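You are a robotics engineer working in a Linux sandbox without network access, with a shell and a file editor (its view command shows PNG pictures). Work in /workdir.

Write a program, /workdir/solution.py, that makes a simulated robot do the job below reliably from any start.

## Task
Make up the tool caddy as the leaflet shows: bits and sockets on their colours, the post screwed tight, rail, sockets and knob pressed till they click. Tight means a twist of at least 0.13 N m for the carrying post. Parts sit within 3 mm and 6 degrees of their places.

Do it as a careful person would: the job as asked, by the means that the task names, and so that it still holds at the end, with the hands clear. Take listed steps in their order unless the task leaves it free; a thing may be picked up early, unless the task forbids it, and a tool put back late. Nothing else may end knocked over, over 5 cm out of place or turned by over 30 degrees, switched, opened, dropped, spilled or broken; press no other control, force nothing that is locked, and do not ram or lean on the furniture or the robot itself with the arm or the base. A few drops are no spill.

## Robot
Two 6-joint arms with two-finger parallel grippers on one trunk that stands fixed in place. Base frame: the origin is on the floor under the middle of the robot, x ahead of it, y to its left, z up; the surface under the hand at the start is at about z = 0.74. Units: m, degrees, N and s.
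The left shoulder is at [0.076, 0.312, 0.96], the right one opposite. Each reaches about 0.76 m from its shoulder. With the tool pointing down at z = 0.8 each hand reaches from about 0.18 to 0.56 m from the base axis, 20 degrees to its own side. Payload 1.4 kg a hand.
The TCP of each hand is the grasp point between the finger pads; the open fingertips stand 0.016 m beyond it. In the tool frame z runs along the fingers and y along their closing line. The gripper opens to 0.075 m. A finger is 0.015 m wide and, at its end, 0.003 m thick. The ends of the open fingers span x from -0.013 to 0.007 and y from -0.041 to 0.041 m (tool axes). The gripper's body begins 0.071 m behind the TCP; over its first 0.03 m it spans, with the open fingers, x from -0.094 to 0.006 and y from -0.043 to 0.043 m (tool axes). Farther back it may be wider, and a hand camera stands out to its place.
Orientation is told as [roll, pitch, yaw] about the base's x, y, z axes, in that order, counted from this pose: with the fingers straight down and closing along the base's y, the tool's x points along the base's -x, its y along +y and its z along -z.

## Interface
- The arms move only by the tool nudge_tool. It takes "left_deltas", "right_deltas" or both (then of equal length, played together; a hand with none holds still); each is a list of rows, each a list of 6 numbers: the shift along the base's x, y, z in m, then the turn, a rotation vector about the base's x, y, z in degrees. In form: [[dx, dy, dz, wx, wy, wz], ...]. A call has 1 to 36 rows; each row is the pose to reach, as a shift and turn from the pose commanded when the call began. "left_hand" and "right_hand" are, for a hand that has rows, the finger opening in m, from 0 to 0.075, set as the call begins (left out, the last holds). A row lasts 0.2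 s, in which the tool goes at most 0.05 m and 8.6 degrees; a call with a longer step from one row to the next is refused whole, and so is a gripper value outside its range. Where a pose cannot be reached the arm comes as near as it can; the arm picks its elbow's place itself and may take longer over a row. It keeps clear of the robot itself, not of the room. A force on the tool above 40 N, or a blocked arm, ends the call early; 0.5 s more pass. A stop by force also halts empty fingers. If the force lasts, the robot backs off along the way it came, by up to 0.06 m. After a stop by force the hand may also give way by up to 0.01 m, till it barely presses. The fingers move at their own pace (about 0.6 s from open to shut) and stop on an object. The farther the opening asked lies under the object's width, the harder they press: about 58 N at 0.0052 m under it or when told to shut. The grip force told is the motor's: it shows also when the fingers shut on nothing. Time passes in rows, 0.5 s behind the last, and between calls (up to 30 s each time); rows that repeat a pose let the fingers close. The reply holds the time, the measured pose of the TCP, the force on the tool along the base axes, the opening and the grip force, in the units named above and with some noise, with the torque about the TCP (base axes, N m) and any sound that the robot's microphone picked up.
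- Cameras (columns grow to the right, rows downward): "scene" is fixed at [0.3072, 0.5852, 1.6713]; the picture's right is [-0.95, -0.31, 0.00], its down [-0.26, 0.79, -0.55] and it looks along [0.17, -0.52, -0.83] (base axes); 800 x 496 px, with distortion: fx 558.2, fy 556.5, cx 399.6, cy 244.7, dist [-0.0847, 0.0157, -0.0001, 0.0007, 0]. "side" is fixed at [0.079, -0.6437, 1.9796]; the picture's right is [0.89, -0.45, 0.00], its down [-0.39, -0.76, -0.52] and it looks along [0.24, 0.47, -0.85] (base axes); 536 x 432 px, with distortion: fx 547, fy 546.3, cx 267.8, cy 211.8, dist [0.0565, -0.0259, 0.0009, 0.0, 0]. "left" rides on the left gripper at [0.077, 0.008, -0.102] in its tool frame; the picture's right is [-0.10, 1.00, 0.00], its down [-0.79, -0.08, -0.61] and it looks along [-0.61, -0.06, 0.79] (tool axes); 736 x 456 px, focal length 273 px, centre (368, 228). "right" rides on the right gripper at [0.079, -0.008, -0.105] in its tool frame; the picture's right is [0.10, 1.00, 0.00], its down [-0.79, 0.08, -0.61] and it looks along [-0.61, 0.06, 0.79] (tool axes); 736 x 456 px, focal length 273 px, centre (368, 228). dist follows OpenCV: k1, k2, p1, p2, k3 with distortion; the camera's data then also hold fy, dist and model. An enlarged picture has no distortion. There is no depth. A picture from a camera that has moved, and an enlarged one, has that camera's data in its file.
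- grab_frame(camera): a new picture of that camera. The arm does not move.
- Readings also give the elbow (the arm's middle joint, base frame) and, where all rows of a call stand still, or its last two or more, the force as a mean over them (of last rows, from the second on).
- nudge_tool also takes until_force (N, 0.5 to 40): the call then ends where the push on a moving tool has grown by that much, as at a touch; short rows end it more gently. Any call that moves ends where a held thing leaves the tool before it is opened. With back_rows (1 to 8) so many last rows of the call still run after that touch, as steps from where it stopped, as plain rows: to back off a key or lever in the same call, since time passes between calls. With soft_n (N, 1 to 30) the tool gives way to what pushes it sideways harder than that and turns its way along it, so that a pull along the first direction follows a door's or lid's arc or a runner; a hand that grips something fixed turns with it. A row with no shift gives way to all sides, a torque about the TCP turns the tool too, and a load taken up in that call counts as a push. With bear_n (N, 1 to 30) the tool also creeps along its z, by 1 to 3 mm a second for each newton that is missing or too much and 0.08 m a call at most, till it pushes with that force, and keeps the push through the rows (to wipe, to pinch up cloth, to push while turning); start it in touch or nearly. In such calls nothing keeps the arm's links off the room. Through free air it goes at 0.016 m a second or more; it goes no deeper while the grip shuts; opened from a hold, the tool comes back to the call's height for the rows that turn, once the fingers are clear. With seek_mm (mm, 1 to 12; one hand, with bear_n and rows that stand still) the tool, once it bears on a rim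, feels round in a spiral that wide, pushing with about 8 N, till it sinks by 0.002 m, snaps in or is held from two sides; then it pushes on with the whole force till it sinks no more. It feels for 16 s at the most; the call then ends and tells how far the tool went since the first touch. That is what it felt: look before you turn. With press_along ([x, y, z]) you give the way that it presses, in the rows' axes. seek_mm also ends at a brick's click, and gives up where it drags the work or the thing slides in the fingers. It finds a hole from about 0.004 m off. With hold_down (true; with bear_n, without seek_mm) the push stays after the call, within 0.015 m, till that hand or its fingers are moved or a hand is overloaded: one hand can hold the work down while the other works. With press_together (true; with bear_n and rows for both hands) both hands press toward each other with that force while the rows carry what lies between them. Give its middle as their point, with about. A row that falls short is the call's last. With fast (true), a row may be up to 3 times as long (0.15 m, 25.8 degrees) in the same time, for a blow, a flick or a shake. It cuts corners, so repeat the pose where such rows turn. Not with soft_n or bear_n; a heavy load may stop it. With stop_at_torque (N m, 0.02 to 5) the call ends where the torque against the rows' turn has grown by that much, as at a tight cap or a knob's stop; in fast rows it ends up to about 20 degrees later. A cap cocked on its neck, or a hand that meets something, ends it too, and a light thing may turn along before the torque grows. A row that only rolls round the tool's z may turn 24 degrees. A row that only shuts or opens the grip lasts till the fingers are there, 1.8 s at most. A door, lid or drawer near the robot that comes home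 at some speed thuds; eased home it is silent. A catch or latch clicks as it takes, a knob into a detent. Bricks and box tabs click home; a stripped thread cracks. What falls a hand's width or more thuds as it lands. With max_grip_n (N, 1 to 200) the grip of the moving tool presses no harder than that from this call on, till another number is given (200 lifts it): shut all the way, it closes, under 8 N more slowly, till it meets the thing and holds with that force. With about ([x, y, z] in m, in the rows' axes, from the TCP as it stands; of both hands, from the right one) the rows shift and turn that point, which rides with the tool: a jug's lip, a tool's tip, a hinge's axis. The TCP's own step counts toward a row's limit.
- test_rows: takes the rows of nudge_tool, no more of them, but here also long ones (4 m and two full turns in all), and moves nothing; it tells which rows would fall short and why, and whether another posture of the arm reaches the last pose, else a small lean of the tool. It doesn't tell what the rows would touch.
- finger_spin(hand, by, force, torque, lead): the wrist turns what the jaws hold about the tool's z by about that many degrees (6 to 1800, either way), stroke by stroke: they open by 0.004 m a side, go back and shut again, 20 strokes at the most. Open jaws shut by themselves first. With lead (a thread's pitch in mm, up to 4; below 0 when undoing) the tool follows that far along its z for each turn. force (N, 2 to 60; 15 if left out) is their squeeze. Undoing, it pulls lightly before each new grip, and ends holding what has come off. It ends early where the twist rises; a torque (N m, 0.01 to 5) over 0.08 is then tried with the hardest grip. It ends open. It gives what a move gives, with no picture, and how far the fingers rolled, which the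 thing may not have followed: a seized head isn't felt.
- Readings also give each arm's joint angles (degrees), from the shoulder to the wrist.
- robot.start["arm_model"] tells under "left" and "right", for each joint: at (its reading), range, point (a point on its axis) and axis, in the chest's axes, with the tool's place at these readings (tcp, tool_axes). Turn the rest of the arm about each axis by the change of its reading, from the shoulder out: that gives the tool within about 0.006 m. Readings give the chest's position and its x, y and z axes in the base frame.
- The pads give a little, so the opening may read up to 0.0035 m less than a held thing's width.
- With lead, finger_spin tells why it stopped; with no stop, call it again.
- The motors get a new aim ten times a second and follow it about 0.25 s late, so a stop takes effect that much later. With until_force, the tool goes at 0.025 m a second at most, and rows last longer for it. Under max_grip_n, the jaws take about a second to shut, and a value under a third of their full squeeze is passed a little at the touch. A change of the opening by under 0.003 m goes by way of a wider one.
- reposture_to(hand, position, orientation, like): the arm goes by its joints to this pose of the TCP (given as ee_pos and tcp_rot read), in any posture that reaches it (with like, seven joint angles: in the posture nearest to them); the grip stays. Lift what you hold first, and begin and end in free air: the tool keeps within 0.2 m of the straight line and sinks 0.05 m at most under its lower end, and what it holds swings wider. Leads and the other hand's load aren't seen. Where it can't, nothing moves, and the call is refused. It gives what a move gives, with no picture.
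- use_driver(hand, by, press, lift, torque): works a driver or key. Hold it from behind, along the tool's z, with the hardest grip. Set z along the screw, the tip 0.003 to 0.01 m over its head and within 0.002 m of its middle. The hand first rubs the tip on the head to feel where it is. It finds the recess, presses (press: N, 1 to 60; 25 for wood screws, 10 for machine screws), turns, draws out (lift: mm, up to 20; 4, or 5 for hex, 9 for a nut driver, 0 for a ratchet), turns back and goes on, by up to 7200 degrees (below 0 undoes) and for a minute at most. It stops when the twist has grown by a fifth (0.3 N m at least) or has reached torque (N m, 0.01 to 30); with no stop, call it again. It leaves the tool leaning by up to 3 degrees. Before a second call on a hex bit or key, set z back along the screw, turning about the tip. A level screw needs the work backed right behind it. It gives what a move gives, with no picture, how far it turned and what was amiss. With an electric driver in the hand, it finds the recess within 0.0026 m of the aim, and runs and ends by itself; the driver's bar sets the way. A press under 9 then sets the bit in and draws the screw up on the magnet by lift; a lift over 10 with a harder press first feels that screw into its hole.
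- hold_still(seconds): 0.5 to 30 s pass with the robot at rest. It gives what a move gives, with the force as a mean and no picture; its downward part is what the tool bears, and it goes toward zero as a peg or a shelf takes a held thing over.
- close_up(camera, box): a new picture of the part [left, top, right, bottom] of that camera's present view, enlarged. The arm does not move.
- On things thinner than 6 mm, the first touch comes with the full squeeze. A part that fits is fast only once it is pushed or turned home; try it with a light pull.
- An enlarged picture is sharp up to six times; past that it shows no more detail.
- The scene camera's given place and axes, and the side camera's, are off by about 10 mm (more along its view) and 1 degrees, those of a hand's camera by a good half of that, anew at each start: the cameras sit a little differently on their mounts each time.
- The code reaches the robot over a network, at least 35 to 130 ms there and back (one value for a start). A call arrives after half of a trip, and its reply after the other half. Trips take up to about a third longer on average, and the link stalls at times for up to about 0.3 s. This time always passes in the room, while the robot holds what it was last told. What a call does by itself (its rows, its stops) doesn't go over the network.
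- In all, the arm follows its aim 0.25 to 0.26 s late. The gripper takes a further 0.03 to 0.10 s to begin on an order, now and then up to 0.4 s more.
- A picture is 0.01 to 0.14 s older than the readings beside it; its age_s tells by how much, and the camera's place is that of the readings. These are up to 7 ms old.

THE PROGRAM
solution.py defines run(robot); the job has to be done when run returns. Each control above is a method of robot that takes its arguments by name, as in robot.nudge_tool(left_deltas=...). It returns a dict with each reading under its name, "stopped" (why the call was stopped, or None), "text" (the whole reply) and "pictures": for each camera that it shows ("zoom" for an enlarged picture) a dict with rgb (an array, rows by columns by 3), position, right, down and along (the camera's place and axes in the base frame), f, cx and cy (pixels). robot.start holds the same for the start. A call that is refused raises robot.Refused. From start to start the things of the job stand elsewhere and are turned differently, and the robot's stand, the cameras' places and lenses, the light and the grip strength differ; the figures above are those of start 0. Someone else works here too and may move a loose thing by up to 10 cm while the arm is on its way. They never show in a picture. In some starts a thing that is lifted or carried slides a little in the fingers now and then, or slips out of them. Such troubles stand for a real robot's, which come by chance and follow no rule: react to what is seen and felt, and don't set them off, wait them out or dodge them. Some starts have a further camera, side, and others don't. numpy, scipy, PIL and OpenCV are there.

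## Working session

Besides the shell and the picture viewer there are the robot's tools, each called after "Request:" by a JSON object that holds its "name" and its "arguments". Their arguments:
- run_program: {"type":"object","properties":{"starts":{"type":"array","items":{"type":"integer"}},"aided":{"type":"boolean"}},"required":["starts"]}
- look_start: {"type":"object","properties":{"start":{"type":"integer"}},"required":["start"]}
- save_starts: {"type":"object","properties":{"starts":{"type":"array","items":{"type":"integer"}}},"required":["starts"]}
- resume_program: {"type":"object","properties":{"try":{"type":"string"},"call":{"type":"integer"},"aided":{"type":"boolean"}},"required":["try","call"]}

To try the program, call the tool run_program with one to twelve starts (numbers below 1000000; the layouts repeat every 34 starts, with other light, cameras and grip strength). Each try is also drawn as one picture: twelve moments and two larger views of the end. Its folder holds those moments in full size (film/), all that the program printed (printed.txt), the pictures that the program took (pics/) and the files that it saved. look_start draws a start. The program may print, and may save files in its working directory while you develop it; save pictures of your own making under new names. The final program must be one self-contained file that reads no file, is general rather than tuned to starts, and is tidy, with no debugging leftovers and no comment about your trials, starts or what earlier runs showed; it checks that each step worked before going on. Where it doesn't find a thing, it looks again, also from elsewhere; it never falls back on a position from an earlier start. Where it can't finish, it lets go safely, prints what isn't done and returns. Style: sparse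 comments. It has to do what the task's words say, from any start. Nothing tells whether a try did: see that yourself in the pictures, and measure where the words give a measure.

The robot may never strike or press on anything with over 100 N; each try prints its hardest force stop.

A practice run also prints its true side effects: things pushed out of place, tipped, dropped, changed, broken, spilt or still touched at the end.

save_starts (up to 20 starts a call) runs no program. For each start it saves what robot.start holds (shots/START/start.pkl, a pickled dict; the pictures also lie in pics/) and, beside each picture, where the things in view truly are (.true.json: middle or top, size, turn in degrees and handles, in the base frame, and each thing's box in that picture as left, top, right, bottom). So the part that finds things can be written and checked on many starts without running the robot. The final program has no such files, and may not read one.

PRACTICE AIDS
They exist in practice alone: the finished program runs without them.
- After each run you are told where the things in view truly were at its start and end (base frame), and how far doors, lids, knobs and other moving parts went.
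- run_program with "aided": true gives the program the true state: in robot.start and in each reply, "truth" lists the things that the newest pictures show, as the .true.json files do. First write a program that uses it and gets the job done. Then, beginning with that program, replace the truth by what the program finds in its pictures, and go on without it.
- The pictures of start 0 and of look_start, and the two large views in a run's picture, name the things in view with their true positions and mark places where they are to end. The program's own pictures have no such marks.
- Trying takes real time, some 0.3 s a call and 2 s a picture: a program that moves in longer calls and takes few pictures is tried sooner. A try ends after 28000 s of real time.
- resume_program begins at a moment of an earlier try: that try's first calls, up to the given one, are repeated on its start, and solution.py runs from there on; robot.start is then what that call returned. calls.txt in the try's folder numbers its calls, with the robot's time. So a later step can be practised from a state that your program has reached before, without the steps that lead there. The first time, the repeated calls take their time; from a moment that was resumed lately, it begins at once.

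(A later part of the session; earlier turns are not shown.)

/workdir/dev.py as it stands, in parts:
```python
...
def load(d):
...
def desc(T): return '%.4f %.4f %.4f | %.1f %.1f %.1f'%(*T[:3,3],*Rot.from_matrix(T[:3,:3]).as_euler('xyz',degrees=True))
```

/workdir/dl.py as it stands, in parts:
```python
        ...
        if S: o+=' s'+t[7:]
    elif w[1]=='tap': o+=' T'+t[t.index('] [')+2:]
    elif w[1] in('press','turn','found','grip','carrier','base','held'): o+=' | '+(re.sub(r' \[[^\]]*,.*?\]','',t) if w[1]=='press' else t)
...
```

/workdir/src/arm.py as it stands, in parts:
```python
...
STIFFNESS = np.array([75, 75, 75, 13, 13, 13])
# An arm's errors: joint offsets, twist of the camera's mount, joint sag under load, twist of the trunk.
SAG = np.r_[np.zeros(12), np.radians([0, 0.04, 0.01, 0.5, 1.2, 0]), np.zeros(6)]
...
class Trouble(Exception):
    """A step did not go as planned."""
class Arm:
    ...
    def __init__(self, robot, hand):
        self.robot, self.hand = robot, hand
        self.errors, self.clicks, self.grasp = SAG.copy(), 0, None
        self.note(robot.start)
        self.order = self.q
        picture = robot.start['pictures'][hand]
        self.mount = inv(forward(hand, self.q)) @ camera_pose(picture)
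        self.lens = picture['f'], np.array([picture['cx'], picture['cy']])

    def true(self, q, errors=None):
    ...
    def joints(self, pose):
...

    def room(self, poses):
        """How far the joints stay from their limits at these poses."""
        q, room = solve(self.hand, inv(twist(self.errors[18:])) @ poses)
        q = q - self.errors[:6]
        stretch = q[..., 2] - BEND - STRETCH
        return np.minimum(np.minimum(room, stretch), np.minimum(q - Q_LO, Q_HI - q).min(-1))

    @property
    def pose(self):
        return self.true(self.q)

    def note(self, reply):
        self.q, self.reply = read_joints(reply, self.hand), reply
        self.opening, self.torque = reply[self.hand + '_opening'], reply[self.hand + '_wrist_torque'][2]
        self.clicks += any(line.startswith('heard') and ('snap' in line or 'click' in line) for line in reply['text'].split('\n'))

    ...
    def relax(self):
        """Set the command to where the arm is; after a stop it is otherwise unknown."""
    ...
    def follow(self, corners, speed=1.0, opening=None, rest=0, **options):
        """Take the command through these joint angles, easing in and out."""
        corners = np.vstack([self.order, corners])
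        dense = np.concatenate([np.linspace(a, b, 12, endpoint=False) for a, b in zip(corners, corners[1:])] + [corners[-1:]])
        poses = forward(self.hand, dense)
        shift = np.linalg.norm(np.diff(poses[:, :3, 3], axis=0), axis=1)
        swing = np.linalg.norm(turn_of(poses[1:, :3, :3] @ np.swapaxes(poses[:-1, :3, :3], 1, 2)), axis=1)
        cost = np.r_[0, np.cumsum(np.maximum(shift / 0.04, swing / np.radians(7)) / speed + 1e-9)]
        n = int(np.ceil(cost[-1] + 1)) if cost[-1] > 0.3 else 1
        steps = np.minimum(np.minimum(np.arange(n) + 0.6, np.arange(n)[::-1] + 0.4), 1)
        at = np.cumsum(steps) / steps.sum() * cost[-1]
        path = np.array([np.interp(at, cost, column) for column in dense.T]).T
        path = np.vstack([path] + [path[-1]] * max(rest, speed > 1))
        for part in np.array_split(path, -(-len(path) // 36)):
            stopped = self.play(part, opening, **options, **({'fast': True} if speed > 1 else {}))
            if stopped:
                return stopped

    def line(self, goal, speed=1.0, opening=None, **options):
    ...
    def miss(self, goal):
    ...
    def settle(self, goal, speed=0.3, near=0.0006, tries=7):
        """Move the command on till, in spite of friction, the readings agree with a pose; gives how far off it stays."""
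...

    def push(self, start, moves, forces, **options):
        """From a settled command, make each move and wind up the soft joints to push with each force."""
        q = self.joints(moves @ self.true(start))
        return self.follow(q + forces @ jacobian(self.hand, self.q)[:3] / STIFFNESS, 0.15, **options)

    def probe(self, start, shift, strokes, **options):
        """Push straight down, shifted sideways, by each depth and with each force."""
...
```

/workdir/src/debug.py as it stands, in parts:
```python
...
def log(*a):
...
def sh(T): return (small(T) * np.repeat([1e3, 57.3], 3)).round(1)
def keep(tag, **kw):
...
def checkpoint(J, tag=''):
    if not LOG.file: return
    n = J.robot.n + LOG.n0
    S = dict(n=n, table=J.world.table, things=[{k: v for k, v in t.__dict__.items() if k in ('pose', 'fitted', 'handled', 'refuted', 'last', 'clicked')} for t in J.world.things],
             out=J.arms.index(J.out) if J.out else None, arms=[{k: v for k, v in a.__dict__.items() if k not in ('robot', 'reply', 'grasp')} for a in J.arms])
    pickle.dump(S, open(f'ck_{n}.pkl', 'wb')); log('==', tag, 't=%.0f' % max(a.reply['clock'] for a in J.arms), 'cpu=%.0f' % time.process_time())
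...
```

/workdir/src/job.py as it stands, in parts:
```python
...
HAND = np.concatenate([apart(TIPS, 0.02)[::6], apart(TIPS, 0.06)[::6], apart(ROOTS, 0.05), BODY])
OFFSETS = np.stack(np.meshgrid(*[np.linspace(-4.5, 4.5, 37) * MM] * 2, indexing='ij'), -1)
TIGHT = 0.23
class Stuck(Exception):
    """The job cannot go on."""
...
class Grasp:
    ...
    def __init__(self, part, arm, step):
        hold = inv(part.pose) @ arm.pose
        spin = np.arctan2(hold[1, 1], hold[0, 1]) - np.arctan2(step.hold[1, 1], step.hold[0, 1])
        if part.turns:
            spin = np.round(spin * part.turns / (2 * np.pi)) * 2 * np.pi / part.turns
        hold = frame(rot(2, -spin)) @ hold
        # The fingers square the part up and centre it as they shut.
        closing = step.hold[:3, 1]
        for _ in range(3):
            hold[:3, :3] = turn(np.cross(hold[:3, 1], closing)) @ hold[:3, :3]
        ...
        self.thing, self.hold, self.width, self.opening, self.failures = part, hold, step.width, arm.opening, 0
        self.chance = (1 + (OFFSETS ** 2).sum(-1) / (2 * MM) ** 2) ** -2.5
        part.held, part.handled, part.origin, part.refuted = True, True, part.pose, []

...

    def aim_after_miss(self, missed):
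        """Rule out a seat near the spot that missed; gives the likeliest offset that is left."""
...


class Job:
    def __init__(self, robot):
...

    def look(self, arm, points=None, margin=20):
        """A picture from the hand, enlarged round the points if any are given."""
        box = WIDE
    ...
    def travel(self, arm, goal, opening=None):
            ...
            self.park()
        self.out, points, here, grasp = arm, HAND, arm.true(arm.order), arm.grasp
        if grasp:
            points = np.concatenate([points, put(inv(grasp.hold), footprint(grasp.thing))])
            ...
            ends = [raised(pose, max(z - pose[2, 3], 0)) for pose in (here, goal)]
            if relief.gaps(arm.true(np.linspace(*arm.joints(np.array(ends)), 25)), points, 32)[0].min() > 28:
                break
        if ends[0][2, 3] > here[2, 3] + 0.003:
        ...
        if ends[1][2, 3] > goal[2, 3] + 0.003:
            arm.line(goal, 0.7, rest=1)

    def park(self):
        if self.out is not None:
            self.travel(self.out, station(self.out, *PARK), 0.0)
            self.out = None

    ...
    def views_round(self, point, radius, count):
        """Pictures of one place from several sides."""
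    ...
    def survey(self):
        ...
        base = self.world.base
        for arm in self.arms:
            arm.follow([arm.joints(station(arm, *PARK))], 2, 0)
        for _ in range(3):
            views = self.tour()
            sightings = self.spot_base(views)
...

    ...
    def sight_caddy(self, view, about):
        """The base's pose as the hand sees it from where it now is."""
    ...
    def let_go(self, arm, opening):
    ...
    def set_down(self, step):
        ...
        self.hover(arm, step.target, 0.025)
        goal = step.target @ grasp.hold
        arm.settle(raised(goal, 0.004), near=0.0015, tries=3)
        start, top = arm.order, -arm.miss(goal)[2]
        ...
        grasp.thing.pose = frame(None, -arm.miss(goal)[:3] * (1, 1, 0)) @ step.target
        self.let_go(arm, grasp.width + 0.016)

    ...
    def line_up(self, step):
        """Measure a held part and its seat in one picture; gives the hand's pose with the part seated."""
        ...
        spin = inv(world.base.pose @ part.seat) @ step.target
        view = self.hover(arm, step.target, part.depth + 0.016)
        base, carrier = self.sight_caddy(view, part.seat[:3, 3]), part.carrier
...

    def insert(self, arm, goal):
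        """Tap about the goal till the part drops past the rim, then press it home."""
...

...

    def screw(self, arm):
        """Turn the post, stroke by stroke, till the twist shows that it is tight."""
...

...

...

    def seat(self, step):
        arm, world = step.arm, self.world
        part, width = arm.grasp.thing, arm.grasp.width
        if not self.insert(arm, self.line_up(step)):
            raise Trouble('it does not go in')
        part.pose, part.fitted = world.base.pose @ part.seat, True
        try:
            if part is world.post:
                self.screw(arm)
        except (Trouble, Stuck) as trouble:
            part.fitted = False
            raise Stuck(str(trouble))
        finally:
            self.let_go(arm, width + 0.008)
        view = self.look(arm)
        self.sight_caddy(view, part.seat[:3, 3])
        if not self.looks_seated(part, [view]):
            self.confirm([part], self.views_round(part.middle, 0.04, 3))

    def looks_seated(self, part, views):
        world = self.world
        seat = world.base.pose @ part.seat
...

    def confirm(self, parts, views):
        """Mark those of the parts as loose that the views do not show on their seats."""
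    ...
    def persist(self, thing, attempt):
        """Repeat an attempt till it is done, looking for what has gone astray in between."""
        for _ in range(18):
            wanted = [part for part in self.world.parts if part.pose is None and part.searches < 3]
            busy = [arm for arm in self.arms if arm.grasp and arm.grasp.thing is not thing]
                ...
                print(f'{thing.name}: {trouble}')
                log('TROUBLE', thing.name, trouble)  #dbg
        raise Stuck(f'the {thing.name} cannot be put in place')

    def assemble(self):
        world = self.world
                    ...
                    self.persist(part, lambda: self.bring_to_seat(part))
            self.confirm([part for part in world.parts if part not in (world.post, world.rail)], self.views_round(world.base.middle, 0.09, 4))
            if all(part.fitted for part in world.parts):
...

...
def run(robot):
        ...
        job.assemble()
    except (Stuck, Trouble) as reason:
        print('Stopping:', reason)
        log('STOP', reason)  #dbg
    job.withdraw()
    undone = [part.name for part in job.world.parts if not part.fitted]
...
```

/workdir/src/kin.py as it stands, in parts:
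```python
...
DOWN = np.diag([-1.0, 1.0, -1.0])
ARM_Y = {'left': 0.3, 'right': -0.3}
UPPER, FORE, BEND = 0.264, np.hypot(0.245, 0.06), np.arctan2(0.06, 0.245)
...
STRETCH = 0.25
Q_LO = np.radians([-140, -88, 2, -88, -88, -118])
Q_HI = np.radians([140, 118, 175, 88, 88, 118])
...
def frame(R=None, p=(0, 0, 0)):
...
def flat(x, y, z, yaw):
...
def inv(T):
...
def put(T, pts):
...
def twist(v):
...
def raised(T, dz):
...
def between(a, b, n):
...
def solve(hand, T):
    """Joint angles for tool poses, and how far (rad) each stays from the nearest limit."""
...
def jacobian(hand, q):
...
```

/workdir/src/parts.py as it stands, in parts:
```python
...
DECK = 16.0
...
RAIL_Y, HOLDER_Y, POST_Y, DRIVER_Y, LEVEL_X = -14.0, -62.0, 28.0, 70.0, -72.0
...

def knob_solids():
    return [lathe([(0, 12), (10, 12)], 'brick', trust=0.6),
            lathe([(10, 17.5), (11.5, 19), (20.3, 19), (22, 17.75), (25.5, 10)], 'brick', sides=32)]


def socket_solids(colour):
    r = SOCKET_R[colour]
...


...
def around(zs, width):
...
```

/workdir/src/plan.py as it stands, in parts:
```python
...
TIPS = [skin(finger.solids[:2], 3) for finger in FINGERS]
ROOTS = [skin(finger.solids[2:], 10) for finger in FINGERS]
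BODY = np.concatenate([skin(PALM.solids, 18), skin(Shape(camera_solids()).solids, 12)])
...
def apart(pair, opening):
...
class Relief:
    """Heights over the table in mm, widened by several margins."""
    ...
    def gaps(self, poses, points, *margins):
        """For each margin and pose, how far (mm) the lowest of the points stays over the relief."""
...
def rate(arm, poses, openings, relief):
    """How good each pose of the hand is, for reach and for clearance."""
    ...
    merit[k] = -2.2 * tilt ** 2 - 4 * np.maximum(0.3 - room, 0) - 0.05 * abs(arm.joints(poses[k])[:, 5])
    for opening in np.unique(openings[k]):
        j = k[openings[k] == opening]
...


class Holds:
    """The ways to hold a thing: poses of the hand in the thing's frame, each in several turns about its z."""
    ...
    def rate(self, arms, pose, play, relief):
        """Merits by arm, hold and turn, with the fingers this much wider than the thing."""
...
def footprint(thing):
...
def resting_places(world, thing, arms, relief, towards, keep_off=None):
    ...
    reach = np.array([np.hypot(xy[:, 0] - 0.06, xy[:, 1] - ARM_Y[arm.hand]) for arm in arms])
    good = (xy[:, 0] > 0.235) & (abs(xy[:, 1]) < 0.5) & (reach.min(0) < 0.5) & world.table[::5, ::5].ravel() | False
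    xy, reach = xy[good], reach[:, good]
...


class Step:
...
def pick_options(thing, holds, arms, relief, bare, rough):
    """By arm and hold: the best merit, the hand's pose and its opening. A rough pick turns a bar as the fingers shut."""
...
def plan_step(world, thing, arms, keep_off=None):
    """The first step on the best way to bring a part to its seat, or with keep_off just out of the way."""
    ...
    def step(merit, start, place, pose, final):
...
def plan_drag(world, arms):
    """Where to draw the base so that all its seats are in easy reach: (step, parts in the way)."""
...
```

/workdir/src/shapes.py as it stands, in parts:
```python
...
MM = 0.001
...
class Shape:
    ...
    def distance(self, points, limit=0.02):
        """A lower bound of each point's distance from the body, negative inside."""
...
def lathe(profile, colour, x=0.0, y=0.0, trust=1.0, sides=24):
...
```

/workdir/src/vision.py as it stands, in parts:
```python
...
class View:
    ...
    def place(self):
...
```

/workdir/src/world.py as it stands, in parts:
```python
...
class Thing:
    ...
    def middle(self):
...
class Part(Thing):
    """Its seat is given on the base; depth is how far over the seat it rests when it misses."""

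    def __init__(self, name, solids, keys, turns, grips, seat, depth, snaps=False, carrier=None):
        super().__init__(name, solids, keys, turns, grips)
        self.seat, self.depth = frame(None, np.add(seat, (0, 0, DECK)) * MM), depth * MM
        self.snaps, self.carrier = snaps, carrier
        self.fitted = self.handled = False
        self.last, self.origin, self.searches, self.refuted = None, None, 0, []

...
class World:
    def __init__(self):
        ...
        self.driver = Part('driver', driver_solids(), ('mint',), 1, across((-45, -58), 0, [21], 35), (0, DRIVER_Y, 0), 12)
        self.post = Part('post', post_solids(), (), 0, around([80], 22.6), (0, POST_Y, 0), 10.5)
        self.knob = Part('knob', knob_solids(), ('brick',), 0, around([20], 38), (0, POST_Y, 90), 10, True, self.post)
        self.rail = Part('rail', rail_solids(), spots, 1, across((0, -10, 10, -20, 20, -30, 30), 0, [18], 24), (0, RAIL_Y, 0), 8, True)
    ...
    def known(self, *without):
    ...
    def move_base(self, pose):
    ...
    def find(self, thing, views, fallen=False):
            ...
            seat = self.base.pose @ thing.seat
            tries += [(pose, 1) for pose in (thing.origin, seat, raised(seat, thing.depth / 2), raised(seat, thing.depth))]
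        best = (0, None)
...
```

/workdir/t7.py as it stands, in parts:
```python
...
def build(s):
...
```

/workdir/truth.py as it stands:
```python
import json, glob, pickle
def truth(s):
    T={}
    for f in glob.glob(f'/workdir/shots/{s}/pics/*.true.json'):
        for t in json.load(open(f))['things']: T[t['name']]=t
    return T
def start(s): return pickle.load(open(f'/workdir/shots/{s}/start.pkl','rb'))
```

```bash
cd /workdir && cat > p1.py <<'E'
from dev import *
from plan import *
import re
P=sum([pickle.load(open(f'runs/025_start{s}/probe.pkl','rb')) for s in (0,1)],[])
H=np.concatenate([apart(TIPS,0.0),apart(ROOTS,0.0),BODY])
im=np.full((700,1100,3),255,np.uint8)
def px(p): return (int(550-p[1]*1100),int(600-p[0]*1300))
cnt={}
for h,T,q,t in P:
    s=np.sign(ARM_Y[h]); bad='body' in t; other=not bad and 'every' not in t
    if other:
        m=re.findall(r'joint (\d)',t); print(h,np.degrees(q).round(),m,re.findall(r'row \d',t)[:2]) if len(cnt)<0 else None; cnt[m[0] if m else t]=cnt.get(m[0] if m else t,0)+1; continue
    a=T[:3,3]*(1,s,1); b=put(T,np.array([.03,0,0]))*(1,s,1)
    col=(0,0,255) if bad else (170,200,170)
    cv2.circle(im,px(a),3+2*(a[2]>.9),col,-1 if a[2]<.8 else 1); cv2.line(im,px(a),px(b),col,1)
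for x in np.arange(0,.45,.1): cv2.putText(im,'%.1f'%x,(5,px((x,0))[1]),0,.5,(0,0,0)); cv2.line(im,px((x,.45)),px((x,-.45)),(220,220,220))
for y in np.arange(-.3,.45,.1): cv2.putText(im,'%.1f'%y,(px((0,y))[0],690),0,.5,(0,0,0))
cv2.imwrite('o.png',im); print(cnt)
print([ (np.degrees(q).round().tolist(),re.findall(r'joint (\d)',t)) for h,T,q,t in P if 'joint' in t][:8])
E
python3 p1.py
```

```text
{'4': 1, '6': 45}
[([-57.0, 25.0, 78.0, 80.0, -30.0, -96.0], ['4']), ([-35.0, 14.0, 164.0, -6.0, 18.0, -114.0], ['6']), ([-62.0, 1.0, 135.0, 44.0, -0.0, -114.0], ['6']), ([-34.0, 23.0, 135.0, 22.0, -0.0, -112.0], ['6']), ([-46.0, 30.0, 122.0, 28.0, -0.0, -113.0], ['6']), ([-62.0, 35.0, 122.0, 18.0, 19.0, -105.0], ['6']), ([-51.0, 57.0, 71.0, 55.0, -15.0, -96.0], ['6']), ([-51.0, 36.0, 119.0, 20.0, 19.0, -104.0], ['6'])]
```

View /workdir/o.png

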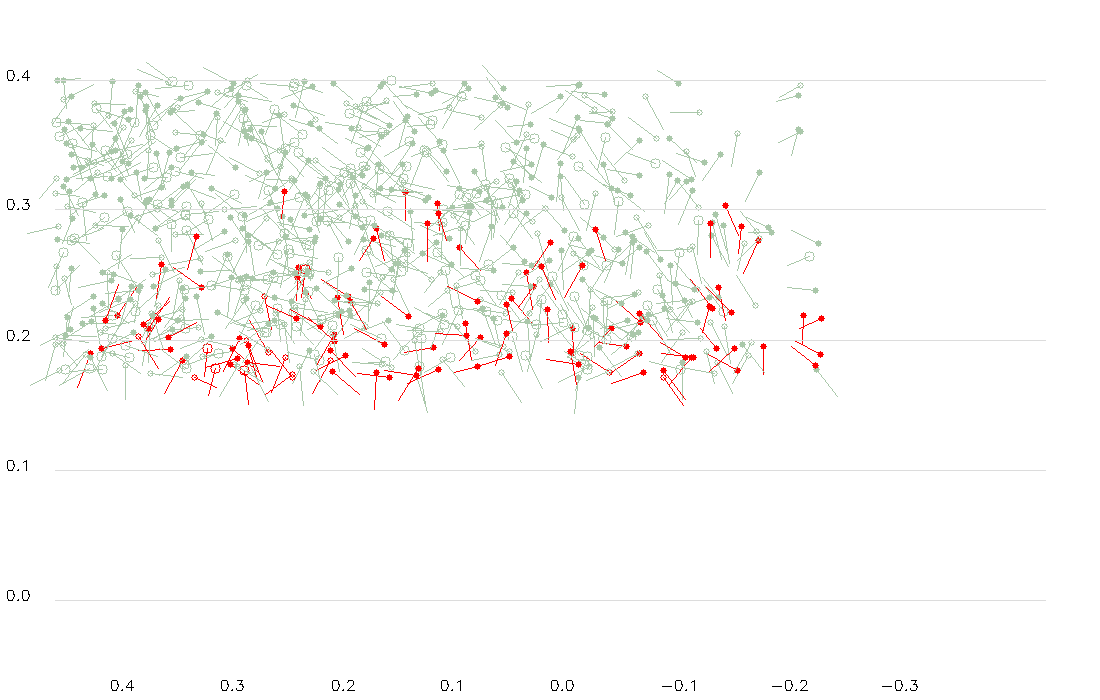

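```bash
cd /workdir && cat > p2.py <<'E'
from dev import *
from plan import *
import re
P=sum([pickle.load(open(f'runs/025_start{s}/probe.pkl','rb')) for s in (0,1)],[])
P=[p for p in P if 'joint' not in p[3]]
H=np.concatenate([apart(TIPS,0.0),apart(ROOTS,0.0),BODY])
bad=np.array(['body' in p[3] for p in P]); X=np.array([put(T,H)*(1,np.sign(ARM_Y[h]),1) for h,T,q,t in P])
own=np.hypot(X[...,0]-.06,X[...,1]-.3)
res=[]
for zt in np.arange(.8,.96,.01):
  for xf in np.arange(.08,.2,.01):
    dist=np.hypot(np.maximum(X[...,0]-xf,0),np.maximum(X[...,2]-zt,0)).min(1)
    for zo in (1.0,1.1,1.3):
      o=np.where(X[...,2]<zo,own,1).min(1)
      for ro in np.arange(.04,.12,.01):
        g=np.minimum(dist,o-ro); m=g[bad].max(); res.append(((g[~bad]<=m).sum(),round(zt,2),round(xf,2),zo,round(ro,2),round(m,3)))
res.sort(); print(bad.sum(),len(P)); print(*res[:8],sep='\n')
_,zt,xf,zo,ro,m=res[0]
dist=np.hypot(np.maximum(X[...,0]-xf,0),np.maximum(X[...,2]-zt,0)).min(1); o=np.where(X[...,2]<zo,own,1).min(1); g=np.minimum(dist,o-ro)
for i in np.argsort(-np.where(bad,g,-1))[:8]: print(P[i][0],desc(P[i][1]@frame(DOWN)),np.degrees(P[i][2]).round(),dist[i].round(3),(o[i]-ro).round(3),re.findall(r'row \d|by [\d.]+ m',P[i][3]))
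E
python3 p2.py
```

```text
107 834
(np.int64(44), np.float64(0.85), np.float64(0.16), 1.0, np.float64(0.07), np.float64(0.003))
(np.int64(47), np.float64(0.84), np.float64(0.15), 1.0, np.float64(0.06), np.float64(0.015))
(np.int64(47), np.float64(0.85), np.float64(0.16), 1.1, np.float64(0.07), np.float64(0.003))
(np.int64(48), np.float64(0.85), np.float64(0.16), 1.3, np.float64(0.07), np.float64(0.003))
(np.int64(49), np.float64(0.85), np.float64(0.16), 1.0, np.float64(0.08), np.float64(0.003))
(np.int64(50), np.float64(0.83), np.float64(0.16), 1.0, np.float64(0.06), np.float64(0.011))
(np.int64(50), np.float64(0.84), np.float64(0.17), 1.0, np.float64(0.07), np.float64(0.0))
(np.int64(51), np.float64(0.84), np.float64(0.15), 1.1, np.float64(0.06), np.float64(0.015))
right 0.1933 0.1514 0.7600 | 0.0 -45.0 138.0 [63. 49. 92. 24. 43. 69.] 0.003 0.316 ['row 3', 'row 3', 'by 0.004 m']
right 0.2894 -0.1112 0.7600 | -0.0 -15.0 1.0 [ 40.  23. 132.  13.  -9. -38.] 0.002 0.125 ['row 3', 'row 3', 'by 0.013 m']
right 0.3037 0.1595 0.7600 | -0.0 -30.0 -27.2 [ 67.  74.  36.  72. -30. -95.] 0.002 0.406 ['row 3', 'row 3', 'by 0.006 m']
right 0.1714 0.1030 0.8500 | 0.0 20.0 -40.5 [  61.   32.  100.   44.   20. -103.] 0.002 0.269 ['row 3', 'row 3', 'by 0.007 m']
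right 0.1752 0.0545 0.8500 | 0.0 0.0 118.3 [77. 34. 90. 56. -0. 42.] 0.001 0.225 ['row 3', 'row 3', 'by 0.007 m']
right 0.2179 -0.1289 0.7600 | 0.0 -15.0 122.6 [ 47.  15. 145.  16.  15.  75.] 0.0 0.113 ['row 3', 'row 3', 'by 0.018 m']
left 0.2163 0.2308 0.7600 | 0.0 -15.0 -110.7 [-24.   5. 158.  16. -15. -87.] 0.0 0.057 ['row 3', 'row 3', 'by 0.01 m']
left 0.1888 -0.2455 0.7600 | 0.0 -30.0 -114.4 [-74.  64.  59.  34. -19. -37.] 0.0 0.367 ['row 3', 'row 3', 'by 0.023 m']
```

```bash
cd /workdir && python3 - <<'E'
def sub(f,a,b,n=1):
    s=open(f).read(); assert s.count(a)>=1,(f,a); open(f,'w').write(s.replace(a,b) if n==0 else s.replace(a,b,n))
def cut(f,a,b,new):
    s=open(f).read(); i=s.index(a); j=s.index(b,i) if b else len(s); open(f,'w').write(s[:i]+new+s[j:])
A='src/arm.py'
sub(A,'''# An arm's errors''','''# The corners of the hand's camera and body that come nearest to the robot's stand.
BULK = np.array([(x, side * y, z) for x, y, z in ((102, 24, -95), (102, 24, -128), (6, 44, -68), (-94, 44, -68), (0, 44, -250), (-85, 44, -250))
                 for side in (-1, 1)]) / 1000
# An arm's errors''')
sub(A,'''        self.errors, self.clicks, self.grasp = SAG.copy(), 0, None
''','''        self.errors, self.clicks, self.grasp = SAG.copy(), 0, None
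        self.bound_for, self.shunned = None, []
''')
cut(A,'    def room(','    @property','''    def room(self, poses):
        """How far the joints stay from their limits at these poses, and the hand from the robot's stand."""
        poses = inv(twist(self.errors[18:])) @ poses
        q, room = solve(self.hand, poses)
        q = q - self.errors[:6]
        x, y, z = np.moveaxis(put(poses, BULK), -1, 0)
        gap = np.minimum(np.hypot(np.maximum(x - 0.16, 0), np.maximum(z - 0.85, 0)),
                         np.hypot(np.hypot(x - 0.06, y - ARM_Y[self.hand]), np.maximum(z - 1, 0)) - 0.07)
        return np.min([room, q[..., 2] - BEND - STRETCH, np.minimum(q - Q_LO, Q_HI - q).min(-1), 10 * (gap.min(-1) - 0.018)], 0)

''')
sub(A,"np.array_split(path, -(-len(path) // 36)):","np.array_split(path, int(max(np.ceil(len(path) / 36), np.ceil(swing.sum() / 2.7)))):")
cut(A,'    def push(',None,'''    def push(self, poses, forces, lead, **options):
        """Go through poses with the command ahead by lead, and wind up the soft joints to push with each force."""
        return self.follow(self.joints(poses) + lead + forces @ jacobian(self.hand, self.q)[:3] / STIFFNESS, 0.15, **options)
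''')
P='src/parts.py'
cut(P,'def knob_solids','def socket_solids','''def knob_solids():
    return [lathe([(0, 12), (13, 12)], 'brick', trust=0.6),
            lathe([(13, 17.5), (14.5, 19), (23.3, 19), (25, 17.75), (28.3, 10)], 'brick', sides=32)]


''')
W='src/world.py'
sub(W,"around([20], 38), (0, POST_Y, 90), 10,","around([23], 38), (0, POST_Y, 90), 10,")
sub(W,"self.fitted = self.handled = False","self.fitted = self.fast = self.handled = False")
L='src/plan.py'
sub(L,'''    for opening in np.unique(openings[k]):''','''    for pose in arm.shunned:
        merit[k] -= 1.5 * (np.linalg.norm(poses[k, :2, 3] - pose[:2, 3], axis=1) < 0.02) * ((poses[k, :3, :3] * pose[:3, :3]).sum((1, 2)) > 2.9)
    for opening in np.unique(openings[k]):''')
sub(L," & world.table[::5, ::5].ravel() | False"," & world.table[::5, ::5].ravel()")
J='src/job.py'
cut(J,'OFFSETS =','TIGHT','OFFSETS = np.linspace(-4.5, 4.5, 37)\n')
sub(J,"self.chance = (1 + (OFFSETS ** 2).sum(-1) / (2 * MM) ** 2) ** -2.5","self.chance = (1 + (OFFSETS / 2) ** 2) ** -2")
cut(J,'    def aim_after_miss','class Job','''    def likeliest(self):
        """The offset, across the fingers, at which the seat is most likely to be."""
        return OFFSETS[np.convolve(self.chance, np.hanning(11), 'same').argmax()]

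    def rule_out(self, offset):
        self.chance *= 1 - 0.65 * np.exp(-(OFFSETS - offset) ** 4)


class Approach:
    """Moves the held part about a place. Strokes are x, y, z in mm, turns in degrees and forces, in that place's axes."""

    def __init__(self, arm, goal, start):
        self.arm, self.hold, self.clicks = arm, arm.grasp.hold, arm.clicks
        self.place, self.shift = goal @ inv(self.hold), np.zeros(2)
        arm.settle(self.hand(start), near=0.001, tries=3)
        self.lead = arm.order - (2 * arm.q + arm.joints(self.hand(start))) / 3

    def hand(self, stroke):
        return self.place @ twist(np.r_[np.r_[stroke[:2] + self.shift, stroke[2]] * MM, np.radians(stroke[3:6])]) @ self.hold

    @property
    def at(self):
        return (inv(self.place) @ self.arm.pose @ inv(self.hold))[:3, 3] / MM

    @property
    def clicked(self):
        return self.arm.clicks > self.clicks

    def go(self, *strokes, **options):
        strokes = np.array(strokes, float)
        stopped = self.arm.push(np.array([self.hand(s) for s in strokes]), strokes[:, 6:] @ self.place[:3, :3].T, self.lead, **options)
        log('   go', strokes[-1, [0, 1, 2, 8]].round(1), sh(inv(self.place) @ self.arm.pose @ inv(self.hold)), 'CLICK' * self.clicked)  #dbg
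        keep('go', stroke=strokes[-1], at=self.at, click=self.clicked)  #dbg
        return stopped

    def land(self, spot, rim, tilt=(0, 0)):
        """Come down lightly on the rim; gives how far from the spot."""
        self.go(stroke(*spot, rim + 11, tilt), stroke(*spot, rim - 2, tilt), stroke(*spot, rim - 2, tilt, down=1.7))
        return self.at[:2] - spot

    def hook_in(self, part):
        """Dip one corner of a bar into its pocket, slide it into the pocket's corner and lay it flat."""
        for corner in np.random.default_rng(self.arm.grasp.failures).permutation([(1, 1), (1, -1), (-1, 1), (-1, -1)] * 2)[:6]:
            roll, pitch = np.degrees(corner[::-1] * (-1.4, 2.8) * MM / part.shape.hi[1::-1])
            slide, rim, sway = 2.3 * corner, part.depth, np.degrees(MM / part.shape.hi[0])
            off = self.land(corner * (-4.5, -4), rim + 2, (roll, pitch))
            if abs(off).max() < 2.7:
                self.go(stroke(0, 0, rim - 3, (roll, pitch), slide, 2),
                        *[stroke(0, 0, rim - 4, (roll, 0), slide, 2, yaw) for yaw in (0, sway + 0.5, -sway - 0.5)],
                        stroke(0, 0, 2, (0, 0), slide / 2, 3), stroke(0, 0, 0, down=4))
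                if self.at[2] < 3:
                    return True
            self.lift(rim)
            self.shift -= 0.6 * off
        return False

    def rub_in(self, part):
        """Land beside the seat and rub across it till the part drops in, then press it home."""
        grasp, rim, sway = self.arm.grasp, part.depth - 1, 0.9 * (part.turns > 0)
        for k in range(7):
            x, side = grasp.likeliest(), (-1) ** k
            y = side * (2 + 0.6 * grasp.failures)
            off = self.land((x, -y), part.depth)
            landing = self.at
            rim = np.clip(landing[2], rim, part.depth + 2.5)
            if landing[2] > rim - 2.2:
                self.go(*[stroke(x, way * y, part.depth - 3, (0, 0), (0, 1.2 * way * side), 1.8, way * sway) for way in (1, -1)],
                        stroke(x, 0, part.depth - 3, down=2))
            if self.clicked or self.at[2] < rim - 2.2 and self.press_home(part, rim):
                return True
            grasp.rule_out((landing[0] + self.at[0]) / 2)
            self.lift(part.depth)
            self.shift -= 0.5 * off
        return False

    def press_home(self, part, rim):
        spot = np.clip(self.at[:2], -4, 4)
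        for force in (4, 8, 12, 16, 21) if part.snaps else (3, 6):
            stopped = self.go(stroke(*spot, 0, down=force), may_stop=True)
            if self.clicked:
                return True
            if stopped or self.at[2] > rim - 2.2 or not part.snaps and self.at[2] < part.rest + 1.5:
                break
        return self.at[2] < part.rest + (1.5 if part.snaps else 3)

    def lift(self, rim):
        self.go(stroke(*np.clip(self.at[:2], -6, 6), rim + 11))


def stroke(x, y, z, tilt=(0, 0), slide=(0, 0), down=0, yaw=0):
    return np.array([x, y, z, *tilt, yaw, *slide, -down])


''')
sub(J,'''        self.out, points, here, grasp = arm, HAND, arm.true(arm.order), arm.grasp
''','''        self.out, arm.bound_for = arm, goal
        points, here, grasp = HAND, arm.true(arm.order), arm.grasp
''')
sub(J,'''            if relief.gaps(arm.true(np.linspace(*arm.joints(np.array(ends)), 25)), points, 32)[0].min() > 28:
''','''            way = arm.true(np.linspace(*arm.joints(np.array(ends)), 25))
            if relief.gaps(way, points, 32)[0].min() > 28 and (arm.room(way).min() > 0 or z > 0.88):
''')
sub(J,'''            arm.line(goal, 0.7, rest=1)
''','''            arm.line(goal, 0.7, rest=1)
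        if np.linalg.norm(arm.miss(goal)[:3]) > 0.035:
            log('short', arm.miss(goal))  #dbg
            arm.relax()
            raise Trouble('the arm does not get there')
''')
cut(J,'        goal = step.target @ grasp.hold\n        arm.settle','        self.let_go(arm, grasp.width + 0.016)','''        approach = Approach(arm, step.target @ grasp.hold, stroke(0, 0, 9))
        up = approach.place[2, :3]
        for depth in (4, 12):
            approach.go(np.r_[-depth * up, 0, 0, 0, -up])
            if approach.at @ up < 2.5:
                break
        if approach.at @ up > 6 and grasp.failures < 5:
            self.stale = True
            raise Trouble('something is in the way')
        grasp.thing.pose = frame(None, approach.place[:3, :3] @ approach.at * (MM, MM, 0)) @ step.target
''')
sub(J,"approach = Approach(arm, step.target @ grasp.hold, stroke(0, 0, 9))\n        up = approach.place[2, :3]","up = step.target[2, :3]\n        approach = Approach(arm, step.target @ grasp.hold, np.r_[9 * up, np.zeros(6)])")
sub(J,"part.depth + 0.016)","(part.depth + 17) * MM)")
cut(J,'    def insert(','    def screw(','')
cut(J,'    def seat(self','    def looks_seated','''    def seat(self, step):
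        arm, world = step.arm, self.world
        part, width = arm.grasp.thing, arm.grasp.width
        approach = Approach(arm, self.line_up(step), stroke(0, 0, part.depth + 9))
        if not (approach.hook_in if part in (world.level, world.holder) else approach.rub_in)(part):
            raise Trouble('it does not go in')
        part.pose, part.fitted, part.fast = world.base.pose @ part.seat, True, approach.clicked or part is world.post
        try:
            if part is world.post:
                self.screw(arm)
        except (Trouble, Stuck) as trouble:
            part.fitted = False
            raise Stuck(str(trouble))
        finally:
            self.let_go(arm, width + 0.008)
        view = self.look(arm)
        self.sight_caddy(view, part.seat[:3, 3])
        if not self.looks_seated(part, [view]) and not part.fast:
            self.confirm([part], self.views_round(part.middle, 0.04, 3))

''')
sub(J,"self.confirm([part for part in world.parts if part not in (world.post, world.rail)],","self.confirm([part for part in world.parts if not part.fast],")
sub(J,'''        for _ in range(18):
''','''        for arm in self.arms:
            arm.shunned = []
        for _ in range(18):
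''')
sub(J,'''                log('TROUBLE', thing.name, trouble)  #dbg
''','''                log('TROUBLE', thing.name, trouble)  #dbg
                if self.out:
                    self.out.shunned.append(self.out.bound_for)
''')
sub(J,'''    except (Stuck, Trouble) as reason:
        print('Stopping:', reason)
        log('STOP', reason)  #dbg
''','''    except Exception as reason:
        print('Stopping:', reason)
        import traceback; log('STOP', reason, '' if isinstance(reason, (Stuck, Trouble)) else traceback.format_exc())  #dbg
''')
sub(W,'''    """Its seat is given on the base; depth is how far over the seat it rests when it misses."""

    def __init__(self, name, solids, keys, turns, grips, seat, depth, snaps=False, carrier=None):''','''    """Its seat is given on the base. It stands depth mm over the seat when it misses, and rest mm when it is in."""

    def __init__(self, name, solids, keys, turns, grips, seat, depth, snaps=False, carrier=None, rest=0):''')
sub(W,"self.seat, self.depth = frame(None, np.add(seat, (0, 0, DECK)) * MM), depth * MM","self.seat, self.depth, self.rest = frame(None, np.add(seat, (0, 0, DECK)) * MM), depth, rest")
sub(W,"(0, POST_Y, 0), 10.5)","(0, POST_Y, 0), 11, rest=4.5)")
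sub(W,"raised(seat, thing.depth / 2), raised(seat, thing.depth))","raised(seat, thing.depth * MM / 2), raised(seat, thing.depth * MM))")
sub('src/debug.py',"'last', 'clicked')","'last', 'fast', 'origin')")
s=open('dl.py').read()
s=s.replace("    elif w[1]=='tap'","""    elif w[1]=='go':
        m=re.match(r'go \\[(.*?)\\] \\[(.*?)\\](.*)',t); c=m[1].split(); g=m[2].split()
        if float(c[3])!=0: o+=' %s(%s)%s'%({'-1.7':'L','-2':'r'}.get(c[3],'P'+c[3][1:]),' '.join(g[:3]),m[3].strip())
    elif w[1]=='tap'""")
open('dl.py','w').write(s)
E
grep -n "depth" src/*.py | grep -v "^src/vision\|^src/shapes" | cut -c1-150 | grep -v "job.py:[0-9][0-9]:\|job.py:1[0-3]"; cat > dbgp.py <<'E'
from t7 import *
s=int(sys.argv[1]); name=sys.argv[2]; W=build(s); st,bl=plan_drag(W,arms)
if st:
    for b in bl:
        s2=plan_step(W,b,arms,Relief([W.base.at(p) for p in between(W.base.pose,st.target,4)]))
        if s2: b.pose=s2.target
    W.move_base(st.target)
for t in W.parts:
    if t.name.startswith(name): break
    t.pose=W.base.pose@t.seat; t.fitted=True
print(s,t.name,desc(t.pose),'r',[round(np.hypot(t.middle[0]-.06,t.middle[1]-y),3) for y in (.3,-.3)],'leaflet',W.leaflet.pose[:2,3],'base',W.base.pose[:2,3])
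H=Holds(t); R=Relief(W.known()); B=Relief(W.known(t))
for nm,rel in (('all',R),('alone',Relief([t])),('noleaf',Relief(W.known(W.leaflet)))):
    print('  ',nm,[pick_options(t,H,arms,rel,B,r)[0].max(1).round(1) for r in ((False,True) if t.turns else (False,))],end='')
print('  ends',H.rate(arms,W.base.pose@t.seat,.005,B).max((1,2)).round(1))
P=put(t.pose,footprint(t)); print('   near',sorted([(round(o.shape.distance(put(inv(o.pose),P),.2).min()*1e3),o.name) for o in W.known(t)])[:4])
E
export OMP_NUM_THREADS=1; for a in "2 yellow" "3 rail" "5 orange" "7 level" "9 level" "11 yellow" "14 orange"; do python3 dbgp.py $a; done
```

```text
src/job.py:378:        for depth in (4, 12):
src/job.py:379:            approach.go(np.r_[-depth * up, 0, 0, 0, -up])
src/job.py:406:        view = self.hover(arm, step.target, (part.depth + 17) * MM)
src/job.py:463:        approach = Approach(arm, self.line_up(step), stroke(0, 0, part.depth + 9))
src/world.py:45:    """Its seat is given on the base. It stands depth mm over the seat when it misses, and rest mm when it is in."""
src/world.py:47:    def __init__(self, name, solids, keys, turns, grips, seat, depth, snaps=False, carrier=None, rest=0):
src/world.py:49:        self.seat, self.depth, self.rest = frame(None, np.add(seat, (0, 0, DECK)) * MM), depth, rest
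src/world.py:217:            tries += [(pose, 1) for pose in (thing.origin, seat, raised(seat, thing.depth * MM / 2), raised(seat, thing.depth * MM))]
2 yellow socket 0.7300 -0.3630 0.7400 | 0.0 0.0 114.0 r [np.float64(0.943), np.float64(0.673)] leaflet [ 0.73  -0.126] base [ 0.424 -0.105]
   all [array([-1000., -1000.])]   alone [array([-1000. ,    -3.7])]   noleaf [array([-1000. ,    -3.7])]  ends [-0.6 -1.8]
   near [(13, 'leaflet'), (73, 'tray'), (169, 'blue socket'), (187, 'green socket')]
3 rail 0.7050 -0.1360 0.7400 | 0.0 0.0 103.0 r [np.float64(0.779), np.float64(0.666)] leaflet [ 0.7503 -0.078 ] base [ 0.465 -0.051]
   all [array([-1000., -1000.]), array([-1000., -1000.])]   alone [array([-1000., -1000.]), array([-1000., -1000.])]   noleaf [array([-1000., -1000.]), array([-1000., -1000.])]  ends [-1000. -1000.]
   near [(0, 'tray'), (10, 'leaflet'), (78, 'base'), (98, 'level')]
5 orange socket 0.7620 -0.3850 0.7400 | 0.0 0.0 16.0 r [np.float64(0.981), np.float64(0.707)] leaflet [0.73   0.0085] base [0.408 0.038]
   all [array([-1000., -1000.])]   alone [array([-1000., -1000.])]   noleaf [array([-1000., -1000.])]  ends [-0.7 -0.5]
   near [(18, 'tray'), (159, 'purple socket'), (169, 'leaflet'), (200, 'base')]
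7 level 0.6850 -0.0160 0.7400 | 0.0 0.0 -88.0 r [np.float64(0.7), np.float64(0.686)] leaflet [ 0.73  -0.048] base [ 0.428 -0.072]
   all [array([-1000., -1000.]), array([-1000., -1000.])]   alone [array([-1000., -1000.]), array([-1000., -1000.])]   noleaf [array([-1000., -1000.]), array([-1000., -1000.])]  ends [-0.2 -0.1]
   near [(36, 'leaflet'), (92, 'tray'), (150, 'base'), (154, 'tray')]
9 level 0.5310 0.1360 0.7440 | 0.0 0.0 89.0 r [np.float64(0.499), np.float64(0.642)] leaflet [ 0.73   -0.1655] base [ 0.364 -0.103]
   all [array([-1000., -1000.]), array([-1000., -1000.])]   alone [array([   -0.1, -1000. ]), array([-0.1, -7.1])]   noleaf [array([-1000., -1000.]), array([-1000., -1000.])]  ends [-0. -0.]
   near [(0, 'tray'), (8, 'block'), (16, 'holder'), (17, 'orange bit')]
11 yellow socket 0.7240 -0.4690 0.7400 | 0.0 0.0 41.0 r [np.float64(1.016), np.float64(0.685)] leaflet [ 0.73  -0.126] base [ 0.423 -0.107]
   all [array([-1000., -1000.])]   alone [array([-1000., -1000.])]   noleaf [array([-1000., -1000.])]  ends [-0.7 -1.8]
   near [(68, 'tray'), (119, 'leaflet'), (200, 'base'), (200, 'black bit')]
14 orange socket 0.7970 -0.3090 0.7400 | 0.0 0.0 -142.0 r [np.float64(0.956), np.float64(0.737)] leaflet [ 0.73  -0.063] base [ 0.438 -0.082]
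   all [array([-1000., -1000.])]   alone [array([-1000., -1000.])]   noleaf [array([-1000., -1000.])]  ends [-0.5 -0. ]
   near [(23, 'leaflet'), (97, 'green socket'), (132, 'tray'), (180, 'yellow socket')]
```

```bash
cd /workdir && python3 build.py dev && python3 - <<'E'
from truth import truth
import numpy as np
for s in range(34):
    T=truth(s); o=[]
    for n,t in T.items():
        c=t['centre']; r=np.hypot(c[0]-.06,abs(c[1])-.3)
        if r>.655 and 'ringed bit' not in n: o.append('%s %.3f (%.2f %.2f%s)'%(n.split()[0 if 'ringed' in n else 1],r,c[0],c[1],'' if 'ringed' in n else ' a%d'%((t['yaw']+90*('driver' in n)-np.degrees(np.arctan2(c[1]-.3*np.sign(c[1]),c[0]-.06))+90)%180-90)))
    if o: print(s,'; '.join(o))
E
```

```text
1 level 0.672 (0.67 -0.01 a-43)
2 level 0.661 (0.68 0.08 a-48); red 0.660 (0.69 -0.09); yellow 0.673 (0.73 -0.36)
3 rail 0.666 (0.70 -0.14 a88)
4 yellow 0.656 (0.71 -0.39)
5 orange 0.707 (0.76 -0.39)
7 level 0.686 (0.69 -0.02 a67)
11 level 0.679 (0.71 0.10 a-18); yellow 0.685 (0.72 -0.47)
12 yellow 0.666 (0.69 0.07)
13 driver 0.659 (0.65 -0.60 a0)
14 orange 0.737 (0.80 -0.31)
15 holder 0.665 (0.69 0.07 a-71)
16 level 0.666 (0.72 0.23 a80)
17 red 0.673 (0.73 -0.28)
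18 level 0.731 (0.79 0.28 a-36)
24 holder 0.658 (0.67 0.05 a-63)
26 orange 0.684 (0.74 -0.32)
27 level 0.660 (0.68 -0.07 a53)
30 yellow 0.694 (0.75 -0.35)
32 red 0.657 (0.66 0.04)
```

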